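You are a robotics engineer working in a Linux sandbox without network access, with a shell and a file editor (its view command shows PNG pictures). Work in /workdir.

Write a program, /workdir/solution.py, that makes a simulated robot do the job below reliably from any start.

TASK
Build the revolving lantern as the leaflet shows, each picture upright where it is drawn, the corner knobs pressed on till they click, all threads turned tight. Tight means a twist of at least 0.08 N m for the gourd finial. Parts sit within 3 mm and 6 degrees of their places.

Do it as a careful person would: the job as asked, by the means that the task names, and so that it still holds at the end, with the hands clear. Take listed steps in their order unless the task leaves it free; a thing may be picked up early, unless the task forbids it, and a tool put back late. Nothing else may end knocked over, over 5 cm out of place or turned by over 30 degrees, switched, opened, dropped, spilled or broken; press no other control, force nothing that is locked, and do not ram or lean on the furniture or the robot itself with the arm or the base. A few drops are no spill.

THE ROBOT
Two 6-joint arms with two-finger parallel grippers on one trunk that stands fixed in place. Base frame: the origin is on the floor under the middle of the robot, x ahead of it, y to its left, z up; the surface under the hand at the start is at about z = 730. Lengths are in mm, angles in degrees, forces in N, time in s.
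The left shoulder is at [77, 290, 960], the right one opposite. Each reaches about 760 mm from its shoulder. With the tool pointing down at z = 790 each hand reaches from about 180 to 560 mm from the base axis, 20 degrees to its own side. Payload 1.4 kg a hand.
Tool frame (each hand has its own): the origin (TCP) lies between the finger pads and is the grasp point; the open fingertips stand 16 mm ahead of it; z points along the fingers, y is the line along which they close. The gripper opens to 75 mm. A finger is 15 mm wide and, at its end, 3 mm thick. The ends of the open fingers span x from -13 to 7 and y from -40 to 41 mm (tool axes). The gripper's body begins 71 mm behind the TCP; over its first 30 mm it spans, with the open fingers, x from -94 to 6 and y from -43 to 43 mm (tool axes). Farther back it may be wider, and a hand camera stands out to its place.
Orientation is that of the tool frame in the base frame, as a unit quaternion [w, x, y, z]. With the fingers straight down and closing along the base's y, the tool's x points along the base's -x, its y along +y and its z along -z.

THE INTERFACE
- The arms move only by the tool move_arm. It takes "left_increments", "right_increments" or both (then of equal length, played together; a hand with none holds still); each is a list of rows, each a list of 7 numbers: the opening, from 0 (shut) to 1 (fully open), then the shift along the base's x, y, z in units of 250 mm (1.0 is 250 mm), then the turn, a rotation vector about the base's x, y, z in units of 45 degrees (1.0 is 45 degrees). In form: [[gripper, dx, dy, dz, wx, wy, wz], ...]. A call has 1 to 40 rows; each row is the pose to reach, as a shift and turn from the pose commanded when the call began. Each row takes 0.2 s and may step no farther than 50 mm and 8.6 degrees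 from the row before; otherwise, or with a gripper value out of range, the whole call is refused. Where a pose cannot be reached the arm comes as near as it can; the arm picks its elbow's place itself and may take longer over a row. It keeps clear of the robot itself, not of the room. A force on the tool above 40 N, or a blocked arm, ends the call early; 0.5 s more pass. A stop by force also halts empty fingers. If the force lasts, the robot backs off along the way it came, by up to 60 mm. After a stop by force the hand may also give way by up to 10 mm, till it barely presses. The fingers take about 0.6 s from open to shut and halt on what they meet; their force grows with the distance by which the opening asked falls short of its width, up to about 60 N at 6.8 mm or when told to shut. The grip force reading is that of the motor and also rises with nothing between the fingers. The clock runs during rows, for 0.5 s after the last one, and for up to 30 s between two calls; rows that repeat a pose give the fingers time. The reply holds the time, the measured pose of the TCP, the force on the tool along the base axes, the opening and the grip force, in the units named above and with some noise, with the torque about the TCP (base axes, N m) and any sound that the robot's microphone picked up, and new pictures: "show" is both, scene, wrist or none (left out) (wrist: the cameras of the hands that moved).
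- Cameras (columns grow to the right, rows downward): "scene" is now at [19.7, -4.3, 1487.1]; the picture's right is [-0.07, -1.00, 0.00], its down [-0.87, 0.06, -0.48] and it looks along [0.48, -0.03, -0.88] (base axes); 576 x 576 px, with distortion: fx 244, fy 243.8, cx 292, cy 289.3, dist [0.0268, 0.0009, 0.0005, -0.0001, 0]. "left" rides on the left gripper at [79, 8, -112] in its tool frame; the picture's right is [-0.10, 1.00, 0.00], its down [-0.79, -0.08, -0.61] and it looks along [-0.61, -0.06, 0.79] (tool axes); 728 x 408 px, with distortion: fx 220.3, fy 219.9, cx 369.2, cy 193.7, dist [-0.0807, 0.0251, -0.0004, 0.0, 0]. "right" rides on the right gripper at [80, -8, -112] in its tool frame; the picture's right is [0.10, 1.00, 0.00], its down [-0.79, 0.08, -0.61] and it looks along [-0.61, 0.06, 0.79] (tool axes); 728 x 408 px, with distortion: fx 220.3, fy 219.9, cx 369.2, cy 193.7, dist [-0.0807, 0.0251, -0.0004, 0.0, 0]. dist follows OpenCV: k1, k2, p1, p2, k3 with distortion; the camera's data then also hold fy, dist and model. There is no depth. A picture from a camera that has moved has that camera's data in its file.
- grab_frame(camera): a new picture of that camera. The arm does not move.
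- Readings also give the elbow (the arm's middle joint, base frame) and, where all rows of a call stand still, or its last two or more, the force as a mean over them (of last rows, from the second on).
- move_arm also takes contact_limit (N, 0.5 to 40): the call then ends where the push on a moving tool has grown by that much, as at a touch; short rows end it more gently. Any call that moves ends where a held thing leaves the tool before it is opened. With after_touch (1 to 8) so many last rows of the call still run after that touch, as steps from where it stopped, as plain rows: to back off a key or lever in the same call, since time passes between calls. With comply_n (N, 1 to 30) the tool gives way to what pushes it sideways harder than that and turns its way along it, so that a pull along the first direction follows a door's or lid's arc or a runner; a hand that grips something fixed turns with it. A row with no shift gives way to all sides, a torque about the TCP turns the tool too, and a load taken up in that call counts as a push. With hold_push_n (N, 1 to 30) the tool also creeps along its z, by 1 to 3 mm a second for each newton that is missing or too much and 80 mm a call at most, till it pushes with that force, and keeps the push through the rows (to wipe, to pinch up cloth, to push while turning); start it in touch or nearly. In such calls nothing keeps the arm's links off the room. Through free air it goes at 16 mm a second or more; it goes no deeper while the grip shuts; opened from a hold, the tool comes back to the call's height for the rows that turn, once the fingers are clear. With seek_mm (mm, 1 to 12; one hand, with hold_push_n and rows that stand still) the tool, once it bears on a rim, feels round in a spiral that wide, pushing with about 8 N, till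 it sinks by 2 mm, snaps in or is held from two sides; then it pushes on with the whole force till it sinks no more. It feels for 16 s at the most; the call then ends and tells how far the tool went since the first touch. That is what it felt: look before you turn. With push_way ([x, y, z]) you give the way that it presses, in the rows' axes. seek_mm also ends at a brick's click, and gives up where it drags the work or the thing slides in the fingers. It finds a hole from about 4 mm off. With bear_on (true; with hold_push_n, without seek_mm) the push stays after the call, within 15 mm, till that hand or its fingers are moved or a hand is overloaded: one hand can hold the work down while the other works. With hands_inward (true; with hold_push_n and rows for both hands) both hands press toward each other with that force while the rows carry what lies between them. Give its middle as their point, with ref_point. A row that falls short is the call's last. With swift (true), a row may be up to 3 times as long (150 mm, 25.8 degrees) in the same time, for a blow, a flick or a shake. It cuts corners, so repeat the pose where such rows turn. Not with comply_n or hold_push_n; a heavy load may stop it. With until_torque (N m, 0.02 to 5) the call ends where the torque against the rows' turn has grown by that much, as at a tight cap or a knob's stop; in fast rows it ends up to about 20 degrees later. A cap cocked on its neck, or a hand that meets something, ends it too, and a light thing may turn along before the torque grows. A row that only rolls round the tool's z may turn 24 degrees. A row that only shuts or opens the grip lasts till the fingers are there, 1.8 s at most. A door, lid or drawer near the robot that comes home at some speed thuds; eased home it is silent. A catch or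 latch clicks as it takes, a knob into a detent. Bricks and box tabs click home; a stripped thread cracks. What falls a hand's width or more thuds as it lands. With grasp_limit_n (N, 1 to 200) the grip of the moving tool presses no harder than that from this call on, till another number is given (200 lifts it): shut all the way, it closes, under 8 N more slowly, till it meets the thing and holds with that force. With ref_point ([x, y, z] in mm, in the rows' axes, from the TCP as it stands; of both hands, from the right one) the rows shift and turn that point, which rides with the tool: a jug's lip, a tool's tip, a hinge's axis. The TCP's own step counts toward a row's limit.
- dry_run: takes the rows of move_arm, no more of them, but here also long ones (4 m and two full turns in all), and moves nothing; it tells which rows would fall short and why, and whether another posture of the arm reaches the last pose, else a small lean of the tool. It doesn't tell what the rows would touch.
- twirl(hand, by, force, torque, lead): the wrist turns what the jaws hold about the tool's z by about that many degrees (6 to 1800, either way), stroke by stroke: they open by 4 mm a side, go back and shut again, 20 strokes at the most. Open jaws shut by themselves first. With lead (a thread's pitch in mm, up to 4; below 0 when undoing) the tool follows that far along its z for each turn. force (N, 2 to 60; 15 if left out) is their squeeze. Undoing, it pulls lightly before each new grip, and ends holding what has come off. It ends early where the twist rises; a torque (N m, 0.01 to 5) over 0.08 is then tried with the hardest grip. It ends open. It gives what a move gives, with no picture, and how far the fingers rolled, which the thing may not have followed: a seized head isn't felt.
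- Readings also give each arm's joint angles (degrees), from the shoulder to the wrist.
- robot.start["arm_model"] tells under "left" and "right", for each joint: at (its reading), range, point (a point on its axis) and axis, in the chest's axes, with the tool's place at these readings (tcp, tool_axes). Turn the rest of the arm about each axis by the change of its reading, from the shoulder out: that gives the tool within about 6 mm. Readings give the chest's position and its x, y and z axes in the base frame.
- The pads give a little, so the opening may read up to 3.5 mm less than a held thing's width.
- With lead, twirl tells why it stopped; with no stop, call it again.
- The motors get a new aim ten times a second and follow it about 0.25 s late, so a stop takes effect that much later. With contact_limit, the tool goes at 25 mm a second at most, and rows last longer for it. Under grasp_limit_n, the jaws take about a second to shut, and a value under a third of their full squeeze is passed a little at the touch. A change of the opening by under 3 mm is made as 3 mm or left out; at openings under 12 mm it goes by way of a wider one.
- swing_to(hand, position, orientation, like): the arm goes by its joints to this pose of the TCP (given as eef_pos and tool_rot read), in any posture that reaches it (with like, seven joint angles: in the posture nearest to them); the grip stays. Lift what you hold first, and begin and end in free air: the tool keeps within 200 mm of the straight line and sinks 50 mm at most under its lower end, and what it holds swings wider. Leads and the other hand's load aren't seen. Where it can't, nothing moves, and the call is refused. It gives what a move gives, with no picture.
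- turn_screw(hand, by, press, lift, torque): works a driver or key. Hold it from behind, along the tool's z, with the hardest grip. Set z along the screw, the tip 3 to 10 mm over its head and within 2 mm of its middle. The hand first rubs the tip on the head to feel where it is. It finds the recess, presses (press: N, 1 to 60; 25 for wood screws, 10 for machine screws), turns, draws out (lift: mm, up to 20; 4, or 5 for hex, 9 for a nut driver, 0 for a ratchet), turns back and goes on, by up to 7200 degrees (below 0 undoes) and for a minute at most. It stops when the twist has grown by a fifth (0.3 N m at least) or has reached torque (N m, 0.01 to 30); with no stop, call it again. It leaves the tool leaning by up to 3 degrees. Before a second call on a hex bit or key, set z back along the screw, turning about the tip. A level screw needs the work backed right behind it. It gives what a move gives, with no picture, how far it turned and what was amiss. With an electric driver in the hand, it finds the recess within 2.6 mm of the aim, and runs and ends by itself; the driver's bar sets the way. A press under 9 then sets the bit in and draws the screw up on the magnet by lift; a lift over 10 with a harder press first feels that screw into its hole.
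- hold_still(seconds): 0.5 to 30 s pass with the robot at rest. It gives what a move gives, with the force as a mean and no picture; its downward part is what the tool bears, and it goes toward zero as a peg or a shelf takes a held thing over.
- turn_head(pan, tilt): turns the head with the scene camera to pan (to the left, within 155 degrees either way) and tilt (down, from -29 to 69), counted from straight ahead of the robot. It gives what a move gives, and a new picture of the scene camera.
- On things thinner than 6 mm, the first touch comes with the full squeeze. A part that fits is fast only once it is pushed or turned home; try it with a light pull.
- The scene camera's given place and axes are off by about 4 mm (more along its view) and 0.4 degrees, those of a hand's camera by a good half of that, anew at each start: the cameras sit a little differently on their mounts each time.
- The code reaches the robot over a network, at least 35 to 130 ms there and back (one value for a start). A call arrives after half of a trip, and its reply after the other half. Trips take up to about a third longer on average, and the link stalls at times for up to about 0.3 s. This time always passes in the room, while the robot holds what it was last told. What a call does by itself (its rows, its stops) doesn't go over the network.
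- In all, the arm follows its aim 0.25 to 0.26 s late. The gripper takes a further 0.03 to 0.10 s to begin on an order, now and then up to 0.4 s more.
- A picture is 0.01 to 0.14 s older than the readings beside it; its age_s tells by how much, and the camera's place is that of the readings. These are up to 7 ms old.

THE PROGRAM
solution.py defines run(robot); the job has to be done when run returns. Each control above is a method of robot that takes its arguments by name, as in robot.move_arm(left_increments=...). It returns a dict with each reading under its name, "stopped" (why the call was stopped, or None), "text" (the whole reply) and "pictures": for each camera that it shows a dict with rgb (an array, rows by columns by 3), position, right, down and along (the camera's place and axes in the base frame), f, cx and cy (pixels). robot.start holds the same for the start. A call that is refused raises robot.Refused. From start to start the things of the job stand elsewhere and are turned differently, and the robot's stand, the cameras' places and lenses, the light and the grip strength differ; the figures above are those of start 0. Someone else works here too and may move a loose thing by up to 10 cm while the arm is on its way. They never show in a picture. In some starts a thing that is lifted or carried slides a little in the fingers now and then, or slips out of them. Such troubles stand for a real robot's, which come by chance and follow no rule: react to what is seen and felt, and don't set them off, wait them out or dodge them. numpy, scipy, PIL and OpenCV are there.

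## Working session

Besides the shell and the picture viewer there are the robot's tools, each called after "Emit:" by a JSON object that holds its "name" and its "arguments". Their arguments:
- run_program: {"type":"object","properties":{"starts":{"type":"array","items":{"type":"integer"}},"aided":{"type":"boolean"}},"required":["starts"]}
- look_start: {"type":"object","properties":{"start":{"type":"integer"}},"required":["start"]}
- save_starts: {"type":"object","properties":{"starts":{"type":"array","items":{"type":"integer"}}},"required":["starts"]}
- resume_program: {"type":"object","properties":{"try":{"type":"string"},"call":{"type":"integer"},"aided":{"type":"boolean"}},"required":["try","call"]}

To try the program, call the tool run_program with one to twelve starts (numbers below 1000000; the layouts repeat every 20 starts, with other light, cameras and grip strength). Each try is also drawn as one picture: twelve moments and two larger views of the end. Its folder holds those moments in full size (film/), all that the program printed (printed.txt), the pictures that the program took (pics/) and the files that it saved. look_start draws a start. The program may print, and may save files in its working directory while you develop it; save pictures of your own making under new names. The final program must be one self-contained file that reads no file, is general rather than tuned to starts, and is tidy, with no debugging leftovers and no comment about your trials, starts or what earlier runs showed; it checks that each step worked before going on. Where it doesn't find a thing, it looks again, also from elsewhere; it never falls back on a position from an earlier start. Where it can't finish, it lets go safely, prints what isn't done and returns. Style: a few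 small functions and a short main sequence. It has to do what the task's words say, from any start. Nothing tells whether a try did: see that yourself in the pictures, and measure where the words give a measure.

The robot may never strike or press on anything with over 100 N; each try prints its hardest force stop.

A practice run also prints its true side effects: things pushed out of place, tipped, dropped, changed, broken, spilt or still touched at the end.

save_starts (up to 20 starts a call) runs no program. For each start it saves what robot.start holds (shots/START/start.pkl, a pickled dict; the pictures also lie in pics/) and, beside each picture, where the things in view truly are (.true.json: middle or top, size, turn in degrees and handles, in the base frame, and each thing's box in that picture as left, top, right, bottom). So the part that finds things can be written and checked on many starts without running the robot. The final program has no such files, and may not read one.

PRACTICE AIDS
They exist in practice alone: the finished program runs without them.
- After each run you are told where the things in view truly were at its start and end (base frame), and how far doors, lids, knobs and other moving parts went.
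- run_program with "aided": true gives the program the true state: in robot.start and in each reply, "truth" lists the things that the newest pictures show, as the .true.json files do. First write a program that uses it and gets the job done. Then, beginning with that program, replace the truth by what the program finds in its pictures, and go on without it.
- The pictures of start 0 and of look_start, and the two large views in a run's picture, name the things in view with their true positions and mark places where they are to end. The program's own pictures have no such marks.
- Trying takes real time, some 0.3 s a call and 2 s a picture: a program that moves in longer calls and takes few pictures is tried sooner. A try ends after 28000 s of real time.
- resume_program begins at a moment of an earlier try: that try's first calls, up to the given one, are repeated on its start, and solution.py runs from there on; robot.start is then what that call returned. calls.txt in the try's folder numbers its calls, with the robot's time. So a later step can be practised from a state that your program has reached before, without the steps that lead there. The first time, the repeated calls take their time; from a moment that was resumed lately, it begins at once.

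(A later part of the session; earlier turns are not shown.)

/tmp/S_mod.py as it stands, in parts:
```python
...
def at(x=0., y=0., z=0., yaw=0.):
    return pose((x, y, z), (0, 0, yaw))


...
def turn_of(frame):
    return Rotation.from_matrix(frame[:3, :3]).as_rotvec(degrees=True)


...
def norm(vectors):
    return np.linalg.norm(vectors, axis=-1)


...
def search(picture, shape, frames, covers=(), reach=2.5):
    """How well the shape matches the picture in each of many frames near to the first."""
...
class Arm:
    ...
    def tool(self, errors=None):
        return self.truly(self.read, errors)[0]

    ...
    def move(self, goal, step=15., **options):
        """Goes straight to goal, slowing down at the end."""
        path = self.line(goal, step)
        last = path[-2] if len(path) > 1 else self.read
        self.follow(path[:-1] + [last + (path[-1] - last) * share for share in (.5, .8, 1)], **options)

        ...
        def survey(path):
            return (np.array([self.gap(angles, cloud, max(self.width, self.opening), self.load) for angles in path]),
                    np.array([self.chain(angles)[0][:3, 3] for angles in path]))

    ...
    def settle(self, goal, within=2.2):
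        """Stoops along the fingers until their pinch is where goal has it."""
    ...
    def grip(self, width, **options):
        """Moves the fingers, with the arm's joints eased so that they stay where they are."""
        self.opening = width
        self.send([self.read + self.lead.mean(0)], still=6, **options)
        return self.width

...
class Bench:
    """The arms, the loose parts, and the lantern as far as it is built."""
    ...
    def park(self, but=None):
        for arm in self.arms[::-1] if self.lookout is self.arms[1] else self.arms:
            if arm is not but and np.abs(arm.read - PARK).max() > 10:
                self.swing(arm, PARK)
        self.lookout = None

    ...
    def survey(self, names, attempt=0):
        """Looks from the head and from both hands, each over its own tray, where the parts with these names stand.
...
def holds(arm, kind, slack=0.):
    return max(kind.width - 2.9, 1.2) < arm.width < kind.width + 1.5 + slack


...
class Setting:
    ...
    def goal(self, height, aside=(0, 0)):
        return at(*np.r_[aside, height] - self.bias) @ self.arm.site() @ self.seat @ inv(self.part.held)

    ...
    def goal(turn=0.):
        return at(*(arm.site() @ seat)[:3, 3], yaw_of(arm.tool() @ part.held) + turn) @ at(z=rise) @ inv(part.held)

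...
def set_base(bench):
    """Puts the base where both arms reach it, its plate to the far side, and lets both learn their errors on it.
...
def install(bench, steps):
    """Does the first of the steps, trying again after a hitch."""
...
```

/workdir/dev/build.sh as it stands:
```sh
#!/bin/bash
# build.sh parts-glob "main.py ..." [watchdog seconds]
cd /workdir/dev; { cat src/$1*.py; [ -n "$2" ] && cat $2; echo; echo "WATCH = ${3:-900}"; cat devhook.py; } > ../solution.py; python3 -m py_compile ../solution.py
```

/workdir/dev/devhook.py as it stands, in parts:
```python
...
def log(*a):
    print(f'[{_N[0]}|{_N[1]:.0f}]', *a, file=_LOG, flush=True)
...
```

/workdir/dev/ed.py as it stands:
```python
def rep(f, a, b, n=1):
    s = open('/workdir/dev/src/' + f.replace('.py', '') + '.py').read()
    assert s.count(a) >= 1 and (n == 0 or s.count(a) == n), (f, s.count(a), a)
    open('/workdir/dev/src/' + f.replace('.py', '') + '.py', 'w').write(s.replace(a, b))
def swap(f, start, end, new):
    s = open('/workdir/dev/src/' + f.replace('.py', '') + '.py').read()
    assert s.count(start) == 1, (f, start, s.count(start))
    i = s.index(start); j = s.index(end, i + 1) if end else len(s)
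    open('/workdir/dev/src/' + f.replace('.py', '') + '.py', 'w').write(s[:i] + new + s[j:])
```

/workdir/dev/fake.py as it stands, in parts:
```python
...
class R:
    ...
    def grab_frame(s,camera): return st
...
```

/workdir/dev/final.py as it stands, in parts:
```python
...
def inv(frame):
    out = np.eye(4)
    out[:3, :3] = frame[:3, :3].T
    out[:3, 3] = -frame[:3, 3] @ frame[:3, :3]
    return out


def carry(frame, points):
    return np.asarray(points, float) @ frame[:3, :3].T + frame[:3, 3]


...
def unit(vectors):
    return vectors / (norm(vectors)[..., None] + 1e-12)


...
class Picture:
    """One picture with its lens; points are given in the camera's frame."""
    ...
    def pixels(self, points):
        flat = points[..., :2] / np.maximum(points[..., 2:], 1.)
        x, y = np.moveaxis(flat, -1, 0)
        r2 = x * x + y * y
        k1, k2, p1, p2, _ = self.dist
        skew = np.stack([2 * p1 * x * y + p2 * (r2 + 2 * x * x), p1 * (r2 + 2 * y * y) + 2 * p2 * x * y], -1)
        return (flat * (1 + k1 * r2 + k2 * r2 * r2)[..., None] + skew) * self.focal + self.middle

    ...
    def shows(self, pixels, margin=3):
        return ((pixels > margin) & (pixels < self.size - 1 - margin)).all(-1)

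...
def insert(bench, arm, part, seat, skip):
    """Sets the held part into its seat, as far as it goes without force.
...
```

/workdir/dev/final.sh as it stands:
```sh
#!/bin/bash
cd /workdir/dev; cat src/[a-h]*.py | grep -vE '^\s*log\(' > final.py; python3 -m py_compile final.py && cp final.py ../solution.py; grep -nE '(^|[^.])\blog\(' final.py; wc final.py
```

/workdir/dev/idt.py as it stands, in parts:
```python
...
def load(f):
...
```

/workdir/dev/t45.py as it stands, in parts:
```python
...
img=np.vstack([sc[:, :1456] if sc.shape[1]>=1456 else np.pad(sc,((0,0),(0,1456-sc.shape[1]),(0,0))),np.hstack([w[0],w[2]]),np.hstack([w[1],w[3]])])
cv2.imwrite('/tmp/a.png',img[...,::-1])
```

Emit:
{"name": "resume_program", "arguments": {"try": "044_start103", "call": 449, "aided": true}}

```text
start 103: the program ran to its end; ended at 925 s after 2 calls; force stops 0; side effects: lt carp is still touched; picture: runs/045_start103/film.png
truly, at the start (base frame, mm): lantern base middle [521.0, -14.0, 742.0], turned 98.0 degrees; bamboo post middle [357.0, 218.0, 816.0], turned -91.0 degrees; bamboo post middle [427.0, 216.0, 816.0], turned -91.0 degrees; bamboo post middle [497.0, 214.0, 816.0], turned -91.0 degrees; bamboo post middle [567.0, 213.0, 816.0], turned -91.0 degrees; red star panel middle [427.0, 326.0, 798.0], turned -91.0 degrees; yellow carp panel middle [567.0, 323.0, 798.0], turned -91.0 degrees; blue moon panel middle [357.0, 328.0, 798.0], turned -91.0 degrees; green lotus panel middle [497.0, 324.0, 798.0], turned -91.0 degrees; tin candle middle [360.0, -290.0, 749.0], turned -90.0 degrees; tin candle middle [360.0, -365.0, 749.0], turned -90.0 degrees; lantern spindle middle [360.0, -430.0, 797.0], turned -90.0 degrees; paper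 shadow drum middle [570.0, -300.0, 768.0], turned -90.0 degrees; foil vane wheel middle [457.0, -300.0, 744.0], turned -90.0 degrees; lantern roof middle [533.0, -445.0, 751.0], turned -90.0 degrees; corner knob middle [355.0, 160.0, 747.0], turned -91.0 degrees
truly, at the end (base frame, mm): lantern base middle [345.0, -63.0, 742.0], turned 82.0 degrees; bamboo post middle [396.0, -131.0, 822.0], turned -8.0 degrees; bamboo post middle [278.0, -114.0, 822.0], turned 172.0 degrees; bamboo post middle [413.0, -12.0, 822.0], turned -98.0 degrees; bamboo post middle [294.0, 5.0, 822.0], turned -98.0 degrees; red star panel middle [432.0, 325.0, 798.0], turned -92.0 degrees; yellow carp panel middle [573.0, 323.0, 822.0], turned -92.0 degrees; blue moon panel middle [287.0, -54.0, 816.0], turned 82.0 degrees; green lotus panel middle [500.0, 324.0, 798.0], turned -92.0 degrees; tin candle middle [350.0, -31.0, 755.0], turned -30.0 degrees; tin candle middle [341.0, -96.0, 755.0], turned -76.0 degrees; paper shadow drum middle [346.0, -63.0, 820.0], turned -68.0 degrees; foil vane wheel middle [345.0, -63.0, 860.0], turned 24.0 degrees; lantern roof middle [533.0, -445.0, 751.0], turned -90.0 degrees; corner knob middle [355.0, 160.0, 747.0], turned -92.0 degrees; corner knob middle [425.0, 158.0, 747.0], turned -92.0 degrees
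scene [('yellow carp panel', [573.0, 322.0, 822.0], [109.0, 3.0, 124.0]), ('corner knob', [355.0, 160.0, 747.0], [18.0, 18.0, 23.0])]
right [('yellow carp panel', [573.0, 323.0, 822.0], [109.0, 3.0, 124.0]), ('corner knob', [355.0, 160.0, 747.0], [18.0, 18.0, 23.0]), ('corner knob', [425.0, 158.0, 747.0], [18.0, 18.0, 23.0])]
[5.6, 48.0, 0.0, 59.3, 65.1, 120.7, 91.1] [562.7, 298.5, 883.7]
```

```bash
cd /workdir; cp dev/final_v1.py solution.py; ls runs | tail -3
```

```text
044_start110
044_start111
045_start103
```

```bash
cd /workdir/runs/045_start103; ls . pics film; python3 - <<'E'
import cv2,numpy as np,json,glob,sys
sys.path.insert(0,'/workdir/dev')
import final as m
P=np.array([565,155,747.]);ims=[]
for f in sorted(glob.glob('pics/*.png'))[-5:]:
    d=json.load(open(f[:-4]+'.json'))
    im=cv2.imread(f); d['rgb']=im
    p=m.Picture(d); c=m.carry(m.inv(p.eye),P); u=p.pixels(c)
    if c[2]>20 and m.unit(c)[2]>.3 and p.shows(u,-10):
        r=int(120*220/c[2]);x,y=u.astype(int); pad=cv2.copyMakeBorder(im,400,400,400,400,0)
        t=cv2.resize(pad[y+400-r:y+400+r,x+400-r:x+400+r],(420,420),interpolation=cv2.INTER_CUBIC)
        if 'scene' not in f: t=cv2.rotate(t,cv2.ROTATE_180)
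        cv2.putText(t,f[5:-4],(2,14),0,.45,(255,255,255),2);ims.append(t)
cv2.imwrite('/tmp/a.png',np.hstack(ims))
E
```

```text
.:
calls.txt
film
film.png
pics
printed.txt
solution.py

film:
00_0s.png
01_35s.png
02_78s.png
03_108s.png
04_138s.png
05_227s.png
06_284s.png
07_419s.png
08_521s.png
09_650s.png
10_901s.png
11_925s.png

pics:
498_left.json
498_left.png
499_scene.json
499_scene.png
500_right.json
500_right.png
```

View /tmp/a.png

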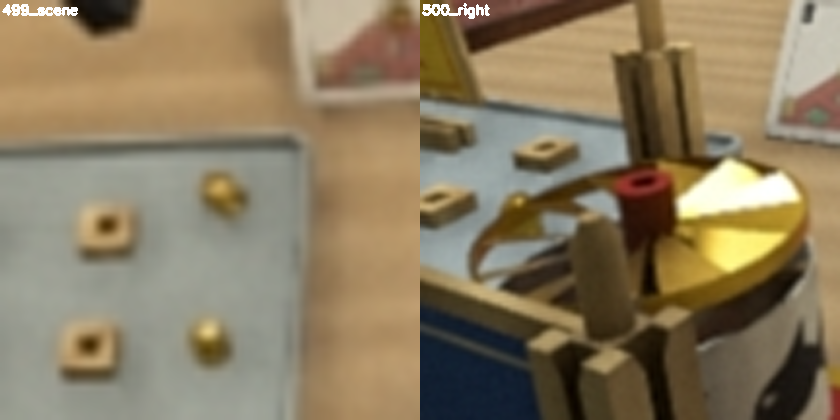

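```bash
cd /workdir/runs; python3 - <<'E'
import pickle,glob,numpy as np
n=0
for f in sorted(glob.glob('0[234]*_start*/truth.pkl')):
    try: T=pickle.load(open(f,'rb'))
    except Exception as e: continue
    if not T or T[-1][1]<900 or T[0][1]>200: continue
    n+=1; seen={}; out=[]
    for call,t,tr in T:
        base=[x for x in tr if x['name']=='lantern base']
        for x in tr:
            c=np.array(x['centre']); nm=x['name']
            if nm=='lantern base': continue
            rest={'corner knob':747,'tin candle':749,'lantern spindle':797,'paper shadow drum':768,'foil vane wheel':744,'lantern roof':751,'bamboo post':816}.get(nm,798)
            if c[2]>rest+.6 or (base and np.hypot(*(c-base[0]['centre'])[:2])<110) or np.hypot(c[0]-350,c[1]+65)<110: continue
            L=seen.setdefault(nm,[])
            if not any(np.linalg.norm(c-o)<9 and abs(c[2]-o[2])<1.5 for o,_ in L):
                L.append((c,t))
    for nm,L in seen.items():
        want={'corner knob':4,'tin candle':2,'bamboo post':4}.get(nm,1)
        if len(L)>want: out.append((nm,[(c.astype(int).tolist(),int(t)) for c,t in L]))
    if out: print(f[:12],out)
print(n)
E
```

```text
038_start0/t [('red star panel', [([321, 325, 798], 8), ([282, -503, 796], 1458), ([253, -534, 746], 1520)]), ('yellow carp panel', [([460, 323, 798], 8), ([500, -244, 746], 1458)])]
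038_start17/ [('bamboo post', [([295, 290, 816], 9), ([365, 291, 816], 9), ([435, 293, 816], 9), ([505, 295, 816], 9), ([-190, -573, 9], 1490)]), ('red star panel', [([360, 401, 798], 9), ([456, -365, 742], 1490)]), ('yellow carp panel', [([500, 405, 798], 9), ([435, 40, 748], 1490)]), ('blue moon panel', [([290, 400, 798], 9), ([220, -431, 2], 1490)]), ('green lotus panel', [([430, 403, 798], 9), ([378, -195, 742], 1490)]), ('tin candle', [([310, -190, 749], 9), ([310, -265, 749], 9), ([332, -211, 749], 157)])]
038_start2/t [('tin candle', [([310, -340, 749], 8), ([310, -415, 749], 8), ([347, -365, 749], 273)])]
038_start5/t [('tin candle', [([410, -311, 749], 7), ([410, -386, 749], 7), ([391, -310, 749], 208)])]
040_start65/ [('tea cup', [([630, 658, 771], 1578), ([578, 710, 771], 1685)])]
040_start67/ [('lantern roof', [([530, -539, 751], 5), ([533, -440, 751], 1062)])]
040_start73/ [('red star panel', [([462, 410, 798], 9), ([466, 401, 798], 917)]), ('green lotus panel', [([532, 408, 798], 9), ([536, 395, 798], 917)]), ('tin candle', [([410, -190, 749], 9), ([410, -265, 749], 9), ([420, -256, 749], 256)])]
041_start87/ [('lantern roof', [([530, -539, 751], 6), ([517, -534, 751], 1082)])]
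041_start88/ [('paper shadow drum', [([417, -356, 768], 8), ([393, -373, 768], 338)])]
041_start90/ [('tin candle', [([306, -242, 749], 6), ([308, -317, 749], 6), ([361, -340, 749], 212)])]
042_start83/ [('tin candle', [([360, -290, 749], 7), ([360, -365, 749], 7), ([369, -343, 749], 235)])]
042_start86/ [('tin candle', [([210, -340, 749], 8), ([210, -415, 749], 8), ([263, -430, 749], 180)])]
042_start93/ [('green lotus panel', [([532, 408, 798], 6), ([540, 402, 798], 813)])]
043_start80/ [('tin candle', [([260, -290, 749], 6), ([260, -365, 749], 6), ([269, -289, 749], 211), ([310, -372, 749], 278)]), ('foil vane wheel', [([357, -300, 744], 6), ([370, -300, 744], 1229)])]
043_start83/ [('tin candle', [([360, -290, 749], 6), ([360, -365, 749], 6), ([398, -198, 743], 229)]), ('paper shadow drum', [([570, -300, 768], 6), ([268, -199, 762], 876)])]
42
```

```bash
cd /workdir/runs; python3 - <<'E'
import pickle,glob,numpy as np
for r in ['040_start73','042_start93','042_start83','042_start80','042_start85']:
    T=pickle.load(open(r+'/truth.pkl','rb')); last={}
    print(r,[l.strip() for l in open(r+'/log.txt') if '=====' in l and ('panel' in l)])
    for call,t,tr in T:
        for x in tr:
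            if 'panel' in x['name'] and x['centre'][2]<799.5:
                c=np.array(x['centre'])
                if x['name'] not in last or np.linalg.norm(c-last[x['name']][0])>1.9:
                    print('  ',call,int(t),x['name'],c,x['yaw'],'last seen',last.get(x['name'],(0,0))[1]); last[x['name']]=[c,call]
                last[x['name']][1]=call
E
```

```text
040_start73 ['[393|804] ===== moon panel', '[425|882] ===== carp panel', '[459|961] ===== star panel', '[493|1046] ===== lotus panel']
   3 9 red star panel [462. 410. 798.] -92.0 last seen 0
   3 9 yellow carp panel [602. 406. 798.] -92.0 last seen 0
   3 9 blue moon panel [392. 412. 798.] -92.0 last seen 0
   3 9 green lotus panel [532. 408. 798.] -92.0 last seen 0
   437 910 red star panel [464. 408. 799.] -93.0 last seen 432
   437 910 green lotus panel [534. 405. 799.] -93.0 last seen 432
   439 917 red star panel [466. 401. 798.] -95.0 last seen 437
   439 917 green lotus panel [536. 395. 798.] -95.0 last seen 437
042_start93 ['[362|703] ===== moon panel', '[392|776] ===== carp panel', '[422|849] ===== star panel', '[452|921] ===== lotus panel']
   3 6 red star panel [462. 410. 798.] -92.0 last seen 0
   3 6 yellow carp panel [602. 406. 798.] -92.0 last seen 0
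   3 6 blue moon panel [392. 412. 798.] -92.0 last seen 0
   3 6 green lotus panel [532. 408. 798.] -92.0 last seen 0
   405 813 red star panel [470. 406. 798.] -93.0 last seen 399
   405 813 green lotus panel [540. 402. 798.] -93.0 last seen 399
042_start83 ['[378|764] ===== moon panel', '[409|840] ===== carp panel', '[454|945] ===== star panel', '[489|1025] ===== lotus panel']
   3 7 red star panel [427. 326. 798.] -91.0 last seen 0
   3 7 yellow carp panel [567. 322. 798.] -91.0 last seen 0
   3 7 blue moon panel [357. 328. 798.] -91.0 last seen 0
   3 7 green lotus panel [497. 324. 798.] -91.0 last seen 0
   421 870 red star panel [430. 325. 798.] -92.0 last seen 416
   421 870 green lotus panel [500. 324. 798.] -92.0 last seen 416
042_start80 ['[356|709] ===== moon panel', '[388|786] ===== carp panel', '[418|860] ===== star panel', '[448|935] ===== lotus panel']
   3 7 red star panel [321. 325. 798.] -91.0 last seen 0
   3 7 yellow carp panel [460. 323. 798.] -91.0 last seen 0
   3 7 blue moon panel [251. 326. 798.] -91.0 last seen 0
   3 7 green lotus panel [390. 324. 798.] -91.0 last seen 0
042_start85 ['[354|692] ===== moon panel', '[384|767] ===== carp panel', '[417|847] ===== star panel', '[450|926] ===== lotus panel']
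   3 6 red star panel [466. 323. 798.] -91.0 last seen 0
   3 6 yellow carp panel [606. 321. 798.] -91.0 last seen 0
   3 6 blue moon panel [396. 323. 798.] -91.0 last seen 0
   3 6 green lotus panel [536. 322. 798.] -91.0 last seen 0
   395 794 red star panel [468. 321. 798.] -91.0 last seen 391
   395 794 green lotus panel [538. 320. 798.] -91.0 last seen 391
   397 803 red star panel [472. 321. 798.] -91.0 last seen 395
   397 803 green lotus panel [540. 320. 798.] -91.0 last seen 395
```

```bash
cd /workdir/runs; for r in 040_start73 042_start93 042_start83 042_start85; do echo $r; sed -n '/===== carp/,/over/p' $r/log.txt | cut -c1-210; done
```

```text
040_start73
[425|882] ===== carp panel
[427|882] plan 59 pitch 30 [-22.77   0.   121.79] yaws 87 0 [ -4.    51.62  59.65  51.62 119.2   80.8 ] cant 14
[427|882] swing left 19 20 0 28
[430|894] locate 0.68 [ 1.08 -3.38 -0.23 -1.65  0.02  0.67]
[431|898]    stoop [-1.79  2.11  1.73 -5.36 -1.2  -2.27] [ 0.03 -0.36  0.39  0.08  0.02  0.19] [-0.27  1.32  0.16 -0.46 -0.79 -0.74] [ -2.98  48.05  62.81  51.4  119.73  82.81]
[431|898] settle [ 1.39  0.28 -1.07]
[432|898] locate 0.32 [ 0.13 -1.01  0.41 -0.41  0.02  0.34]
[433|902]    stoop [-1.77  1.96  2.1  -6.03 -1.26 -2.21] [-0.05  0.4   0.11 -0.39  0.11 -0.06] [-0.26  1.18  0.32 -0.43 -0.78 -0.67] [ -4.14  50.03  63.42  48.1  119.2   81.84]
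[433|902] settle [-0.16 -0.88  3.75]
[434|906]    stoop [-1.77  1.96  2.1  -6.03 -1.26 -2.21] [-0.04 -0.1   0.53 -0.47  0.11 -0.26] [-0.28  1.36  0.35 -0.59 -0.74 -0.69] [ -4.14  50.03  63.42  48.1  119.2   81.84]
[434|906] settle [ 0.78 -0.69  1.45]
[435|908] gripped carp panel 3.6 29.2 [-1.46  8.2  -3.33]
[437|910] learn left slip 0.24 [-0.24  0.19 -0.17  0.66 -0.35 -0.03] 0.24 [-0.08  0.44  0.13 -0.83 -1.28  1.59 -1.51 -0.21 -1.95]
[437|910] learn left slip 0.32 [ 0.72  0.15  6.09  0.16  0.58 -0.03] 0.32 [-0.08  0.44  0.13 -0.83 -1.28  1.59 -1.51 -0.21 -1.95]
[437|910] lookout 0.07 54 True [ -39.09 -143.72  177.81]
[437|910] swing left 7 7 0 17
[439|918] learn left slip 0.55 [ 0.33 -0.44  0.31  0.05 -0.24  0.06] 0.55 [-0.08  0.44  0.13 -0.83 -1.28  1.59 -1.51 -0.21 -1.95]
[439|918] learn left slip 0.54 [ 0.17 -0.41  3.27  0.1   0.73  0.05] 0.54 [-0.08  0.44  0.13 -0.83 -1.28  1.59 -1.51 -0.21 -1.95]
[439|918] learn left site 0.66 [392.53 -43.39  -6.63] 0.66 [-0.07  0.42  0.07 -0.76 -1.29  1.58 -1.53 -0.08 -2.01]
[440|918] learn right site 0.62 [394.01 -42.13  -6.99] 0.62 [-0.03  0.46  0.19 -0.42  0.62 -0.82 -0.92 -1.2   0.66]
[440|918] learn left slip 0.92 [ 0.81 -0.26  0.08  0.05 -0.31  0.26] 0.92 [-0.08  0.41  0.06 -0.75 -1.29  1.58 -1.54 -0.05 -1.98]
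[440|918] over [  3.9   -2.17 163.19]
042_start93
[392|776] ===== carp panel
[394|776] plan 59 pitch 30 [-22.77   0.   121.79] yaws 88 0 [ -4.08  51.92  58.86  52.24 119.47  81.41] cant 14
[394|776] swing left [25.19 19.77] 2 20 980 38
[397|790] locate 0.67 [-0.67 -2.72  0.08 -1.73 -0.02  0.07]
[398|795]    stoop [-1.8   2.09  1.76 -5.39 -1.2  -2.28] [-0.14  0.18  0.53 -0.39  0.01 -0.09] [-0.3   0.95  0.46 -0.58 -0.75 -0.71] [ -2.89  47.68  63.3   51.18 119.9   82.94]
[398|795] settle [ 1.4  -1.28  4.15]
[399|795] locate 0.42 [ 0.12 -0.63  0.3  -0.24  0.01  0.2 ]
[400|798]    stoop [-1.78  1.93  2.15 -6.07 -1.26 -2.22] [-0.03  0.14 -0.13 -0.04 -0.05 -0.02] [-0.34  1.01  0.75 -0.74 -0.74 -0.74] [ -4.07  49.75  63.65  48.04 119.36  81.78]
[400|798] settle [-0.49 -0.19  0.56]
[401|800] gripped carp panel 3.5 29.9 [-0.98  9.75 -1.01]
[403|803] learn left slip 0.33 [-0.07  0.39 -0.04  0.68 -0.44 -0.07] 0.33 [-0.02  0.46  0.09 -0.65 -1.28  1.7  -2.91 -0.18 -0.97]
[403|803] learn left slip 0.36 [-0.7   0.38  2.07  0.72 -0.13 -0.08] 0.36 [-0.02  0.46  0.09 -0.65 -1.28  1.7  -2.91 -0.18 -0.97]
[403|803] lookout 0.07 54 True [ -45.24 -145.6   130.85]
[403|803] swing left [12.35 10.54] 2 11 1051 30
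[405|814] learn left slip 0.52 [-0.    0.02  0.09  0.02  0.34 -0.03] 0.52 [-0.02  0.46  0.09 -0.65 -1.28  1.7  -2.91 -0.18 -0.97]
[405|814] learn left slip 0.55 [-0.06  0.02 -2.4  -0.07 -0.6  -0.03] 0.55 [-0.02  0.46  0.09 -0.65 -1.28  1.7  -2.91 -0.18 -0.97]
[405|814] learn left site 0.67 [394.56 -44.15  -9.39] 0.67 [-0.02  0.46  0.03 -0.6  -1.29  1.71 -2.89 -0.1  -1.23]
[406|814] learn right site 0.65 [397.99 -44.78  -9.35] 0.65 [ 0.11  0.3   0.26 -0.15  0.37 -0.8   1.28  1.68 -3.83]
[406|814] learn left slip 0.88 [ 1.63  0.26 -1.93  0.04  0.53  0.3 ] 0.88 [-0.02  0.45  0.05 -0.62 -1.29  1.72 -2.89 -0.12 -1.2 ]
[406|814] over [  2.44   1.05 158.68]
042_start83
[409|840] ===== carp panel
[411|840] plan 39 pitch 30 [-22.77   0.   121.79] yaws 86 0 [  5.51  50.36  60.16  62.2  120.6   88.66] cant 7
[411|840] swing left [25.54 25.99] 2 26 989 38
[414|854] locate 0.67 [ 0.77 -1.17  0.49 -1.75 -0.02  2.38]
[415|858]    stoop [-2.05  1.13  3.29 -5.35 -1.12 -1.67] [ 0.07  0.26  0.28 -0.44  0.17  0.03] [-0.33  0.77  0.52 -0.33 -0.89 -0.61] [  6.91  47.99  60.44  64.73 121.25  93.04]
[415|858] settle [-0.28  0.07  3.13]
[416|858] locate 0.38 [-0.14 -0.25 -0.29 -0.4  -0.01  0.03]
[417|862]    stoop [-2.07  1.45  2.76 -5.4  -1.2  -2.24] [-0.17  0.12  0.51 -0.44 -0.14 -0.26] [-0.3   0.87  0.62 -0.54 -0.83 -0.6 ] [  5.6   48.47  64.14  59.61 120.98  91.53]
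[417|862] settle [ 1.08 -1.2   3.44]
[418|866]    stoop [-2.07  1.45  2.76 -5.4  -1.2  -2.24] [-0.    0.07  0.1  -0.12 -0.02 -0.16] [-0.36  0.91  0.89 -0.74 -0.88 -0.69] [  5.6   48.47  64.14  59.62 120.98  91.53]
[418|866] settle [0.23 0.01 1.08]
[419|868] gripped carp panel 2.6 31.5 [-0.49  7.33  0.14]
[421|871] learn left slip 0.55 [ 0.22 -0.41  0.41  0.05 -0.23  0.16] 0.55 [-0.09  0.71  0.32  0.83 -0.9   2.6  -1.92  0.4   0.37]
[421|871] learn left slip 0.62 [-0.48 -0.36  2.91  0.04  0.23  0.13] 0.62 [-0.09  0.71  0.32  0.83 -0.9   2.6  -1.92  0.4   0.37]
[421|871] lookout 0.09 45 True [  85.07 -146.65  124.31]
[421|871] swing left [26.18 10.54] 2 11 1065 29
[423|881] learn left slip 0.46 [ 0.21 -0.49  0.37 -0.01 -0.03  0.13] 0.46 [-0.09  0.71  0.32  0.83 -0.9   2.6  -1.92  0.4   0.37]
[423|881] learn left slip 0.48 [-0.15 -0.41  3.49  0.03  0.86  0.12] 0.48 [-0.09  0.71  0.32  0.83 -0.9   2.6  -1.92  0.4   0.37]
[423|881] learn left site 0.75 [337.25 -65.47  -7.24] 0.75 [-0.09  0.7   0.26  0.89 -0.91  2.61 -1.93  0.5   0.24]
[424|881] learn right site 0.6 [340.01 -67.6   -6.73] 0.6 [-0.23  0.58  0.24  2.04 -0.77  0.37  0.88 -0.48 -3.63]
[424|881] learn left slip 0.92 [ 0.23 -0.6   1.38  0.   -0.07  0.02] 0.92 [-0.09  0.72  0.28  0.87 -0.91  2.6  -1.91  0.44  0.22]
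[424|881] over [  0.19   1.08 158.72]
042_start85
[384|767] ===== carp panel
[386|767] plan 88 pitch 30 [ -2.77   0.   121.79] yaws 89 0 [  3.52  62.02  40.61  68.83 121.59  89.18] cant 14
[386|767] swing left [25.44 19.23] 2 19 973 38
[389|781] locate 0.68 [ 0.58 -3.66 -0.17 -1.83  0.02 -0.17]
[390|785]    stoop [-1.93  1.81  1.77 -4.6  -1.4  -1.9 ] [-0.03  0.53 -0.5   0.37  0.06  0.15] [-0.5   1.06  0.54 -0.55 -0.69 -0.64] [  4.72  57.07  46.59  66.56 122.07  90.37]
[390|785] settle [ 0.26 -0.54  2.6 ]
[391|785] locate 0.33 [ 0.06 -1.08  0.37 -0.31  0.04  0.22]
[392|789]    stoop [-1.9   1.58  2.3  -5.33 -1.39 -1.84] [ 0.16  0.17 -0.1   0.01  0.21  0.06] [-0.51  1.35  0.29 -0.41 -0.67 -0.59] [  3.45  58.57  48.08  62.88 121.61  89.17]
[392|789] settle [-0.14  0.96  0.86]
[393|791] gripped carp panel 3.6 30.7 [-3.6  10.34 -1.16]
[395|794] learn left slip 0.24 [ 0.17  0.1   0.34  0.41  0.13 -0.01] 0.24 [-0.12  0.55 -0.15 -3.7  -1.54  3.58  2.44 -3.03 -0.47]
[395|794] learn left slip 0.24 [ 0.06  0.09  1.93  0.23 -2.47 -0.  ] 0.24 [-0.12  0.55 -0.15 -3.7  -1.54  3.58  2.44 -3.03 -0.47]
[395|794] lookout 0.07 54 True [ -42.85 -144.42  131.74]
[395|794] swing left [ 8.56 10.54] 1 11 1039 26
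[397|804] learn left slip 0.41 [0.13 0.03 0.31 0.15 0.33 0.01] 0.41 [-0.12  0.55 -0.15 -3.7  -1.54  3.58  2.44 -3.03 -0.47]
[397|804] learn left slip 0.49 [0.2  0.02 5.54 0.28 1.77 0.01] 0.49 [-0.12  0.55 -0.15 -3.7  -1.54  3.58  2.44 -3.03 -0.47]
[397|804] learn left site 0.71 [379.45 -57.64  -6.94] 0.71 [-0.12  0.55 -0.16 -3.69 -1.56  3.59  2.47 -3.04 -0.64]
[398|804] learn right site 0.73 [386.   -59.27  -7.15] 0.73 [ 0.07  0.55  0.2   0.52  1.55 -0.82 -3.5  -0.04 -2.62]
[398|804] learn left slip 0.89 [ 2.97  0.12  2.45  0.19 -0.14  0.39] 0.81 [-0.12  0.53 -0.2  -3.64 -1.56  3.61  2.48 -2.95 -0.7 ]
[398|804] over [  3.56   1.87 155.72]
```

```bash
cd /workdir/runs; python3 - <<'E'
import pickle,glob,numpy as np,re
for d in sorted(glob.glob('04[012]_start*')):
    try: T=pickle.load(open(d+'/truth.pkl','rb'))
    except Exception: continue
    L=open(d+'/log.txt').read().split('\n'); step=None; rows=[]
    for l in L:
        if '=====' in l: step=l.split('===== ')[1]
        if ' plan ' in l: plan=l
        if ' gripped ' in l and step and ('panel' in step or 'post' in step):
            c=int(l[1:].split('|')[0])
            before={};after={}
            for call,t,tr in T:
                for x in tr:
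                    if ('panel' in x['name'] and x['centre'][2]<800.5 and step.split()[0] not in x['name']) or (x['name']=='corner knob' and x['centre'][2]<750):
                        key=x['name']
                        if call<=c: before.setdefault(key,[]).append(x['centre'])
                        elif call<c+22: after.setdefault(key,[]).append(x['centre'])
            mv=[min(np.linalg.norm(np.array(a)-np.array(b)) for b in before[k][-12:]) for k in after if k in before for a in after[k]]
            rows.append((step[:4],re.search(r'pitch (\d+)',plan)[1],plan.split()[-1],round(max(mv),0) if mv else None))
    print(d,' '.join(f'{a}:p{b},c{c},{m}' for a,b,c,m in rows if c!='0' or (m or 0)>1.9))
E
```

```text
040_start63 carp:p30,c7,3.0
040_start64 
040_start65 carp:p30,c14,7.0 lotu:p44,c7,1.0
040_start66 
040_start67 
040_start68 moon:p23,c14,3.0 star:p44,c7,1.0
040_start72 moon:p30,c7,4.0
040_start73 carp:p30,c14,14.0
040_start75 
040_start76 
040_start78 carp:p37,c0,3.0
040_start79 carp:p30,c0,2.0
041_start87 
041_start88 moon:p23,c14,2.0 star:p44,c7,0.0
041_start90 
041_start91 
042_start80 
042_start81 
042_start82 
042_start83 carp:p30,c7,3.0
042_start84 
042_start85 carp:p30,c14,6.0 lotu:p50,c7,1.0
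042_start86 moon:p30,c14,2.0
042_start89 carp:p30,c7,4.0
042_start91 
042_start92 moon:p30,c7,0.0
042_start93 carp:p30,c14,10.0
042_start94 
```

```bash
cd /workdir/dev; cp -r src src_v1; python3 - <<'E'
from ed import rep
rep('g_steps',"""    goal = part.frame @ plan.pick
    arm.settle(goal)
    arm.grip(0, grasp_limit_n=kind.squeeze)
""","""    goal, cant = part.frame @ plan.pick, norm(turn_of(inv(grip) @ plan.pick))
    arm.settle(goal)
    arm.grip(0, grasp_limit_n=GENTLE if cant > 1 else kind.squeeze)
    if cant > 1:
        log('first', arm.width, arm.reply[arm.side + '_gripper_force'], (inv(goal) @ arm.tool())[:3, 3]); arm.robot.grab_frame(camera='left')
        arm.move(goal, free=False)
        log('back', GENTLE); arm.robot.grab_frame(camera='left')
""")
rep('g_steps',"holds(arm, kind, norm(turn_of(inv(grip) @ plan.pick)) / 2)","holds(arm, kind, cant / 2)")
rep('g_steps',"""    arm.move(at(z=25) @ goal, 6)
""","""    arm.move(at(z=25) @ goal, 6)
    log('lifted', arm.width, arm.tool()[:3, 3] - goal[:3, 3])
    if cant > 1:
        arm.grip(0, grasp_limit_n=kind.squeeze)
""")
E
cat > xcant.py <<'E'

GENTLE = 8
STEPS = STEPS[5:11]
_run0 = run
def run(robot):
    global GENTLE
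    GENTLE = (4, 8)[int(np.asarray(robot.start['pictures']['scene']['rgb']).sum()) % 2]
    bench, steps = Bench(robot), list(STEPS)
    set_base(bench)
    bench.survey(['candle'] * 2 + ['spindle', 'drum', 'wheel', 'roof', 'finial', 'star panel', 'lotus panel'] + ['knob'] * 4 + [n for n, _ in steps])
    while steps:
        install(bench, steps); steps.pop(0)
    bench.park()
E
./build.sh '[a-h]' xcant.py 1500
```

```text
(no output)
```

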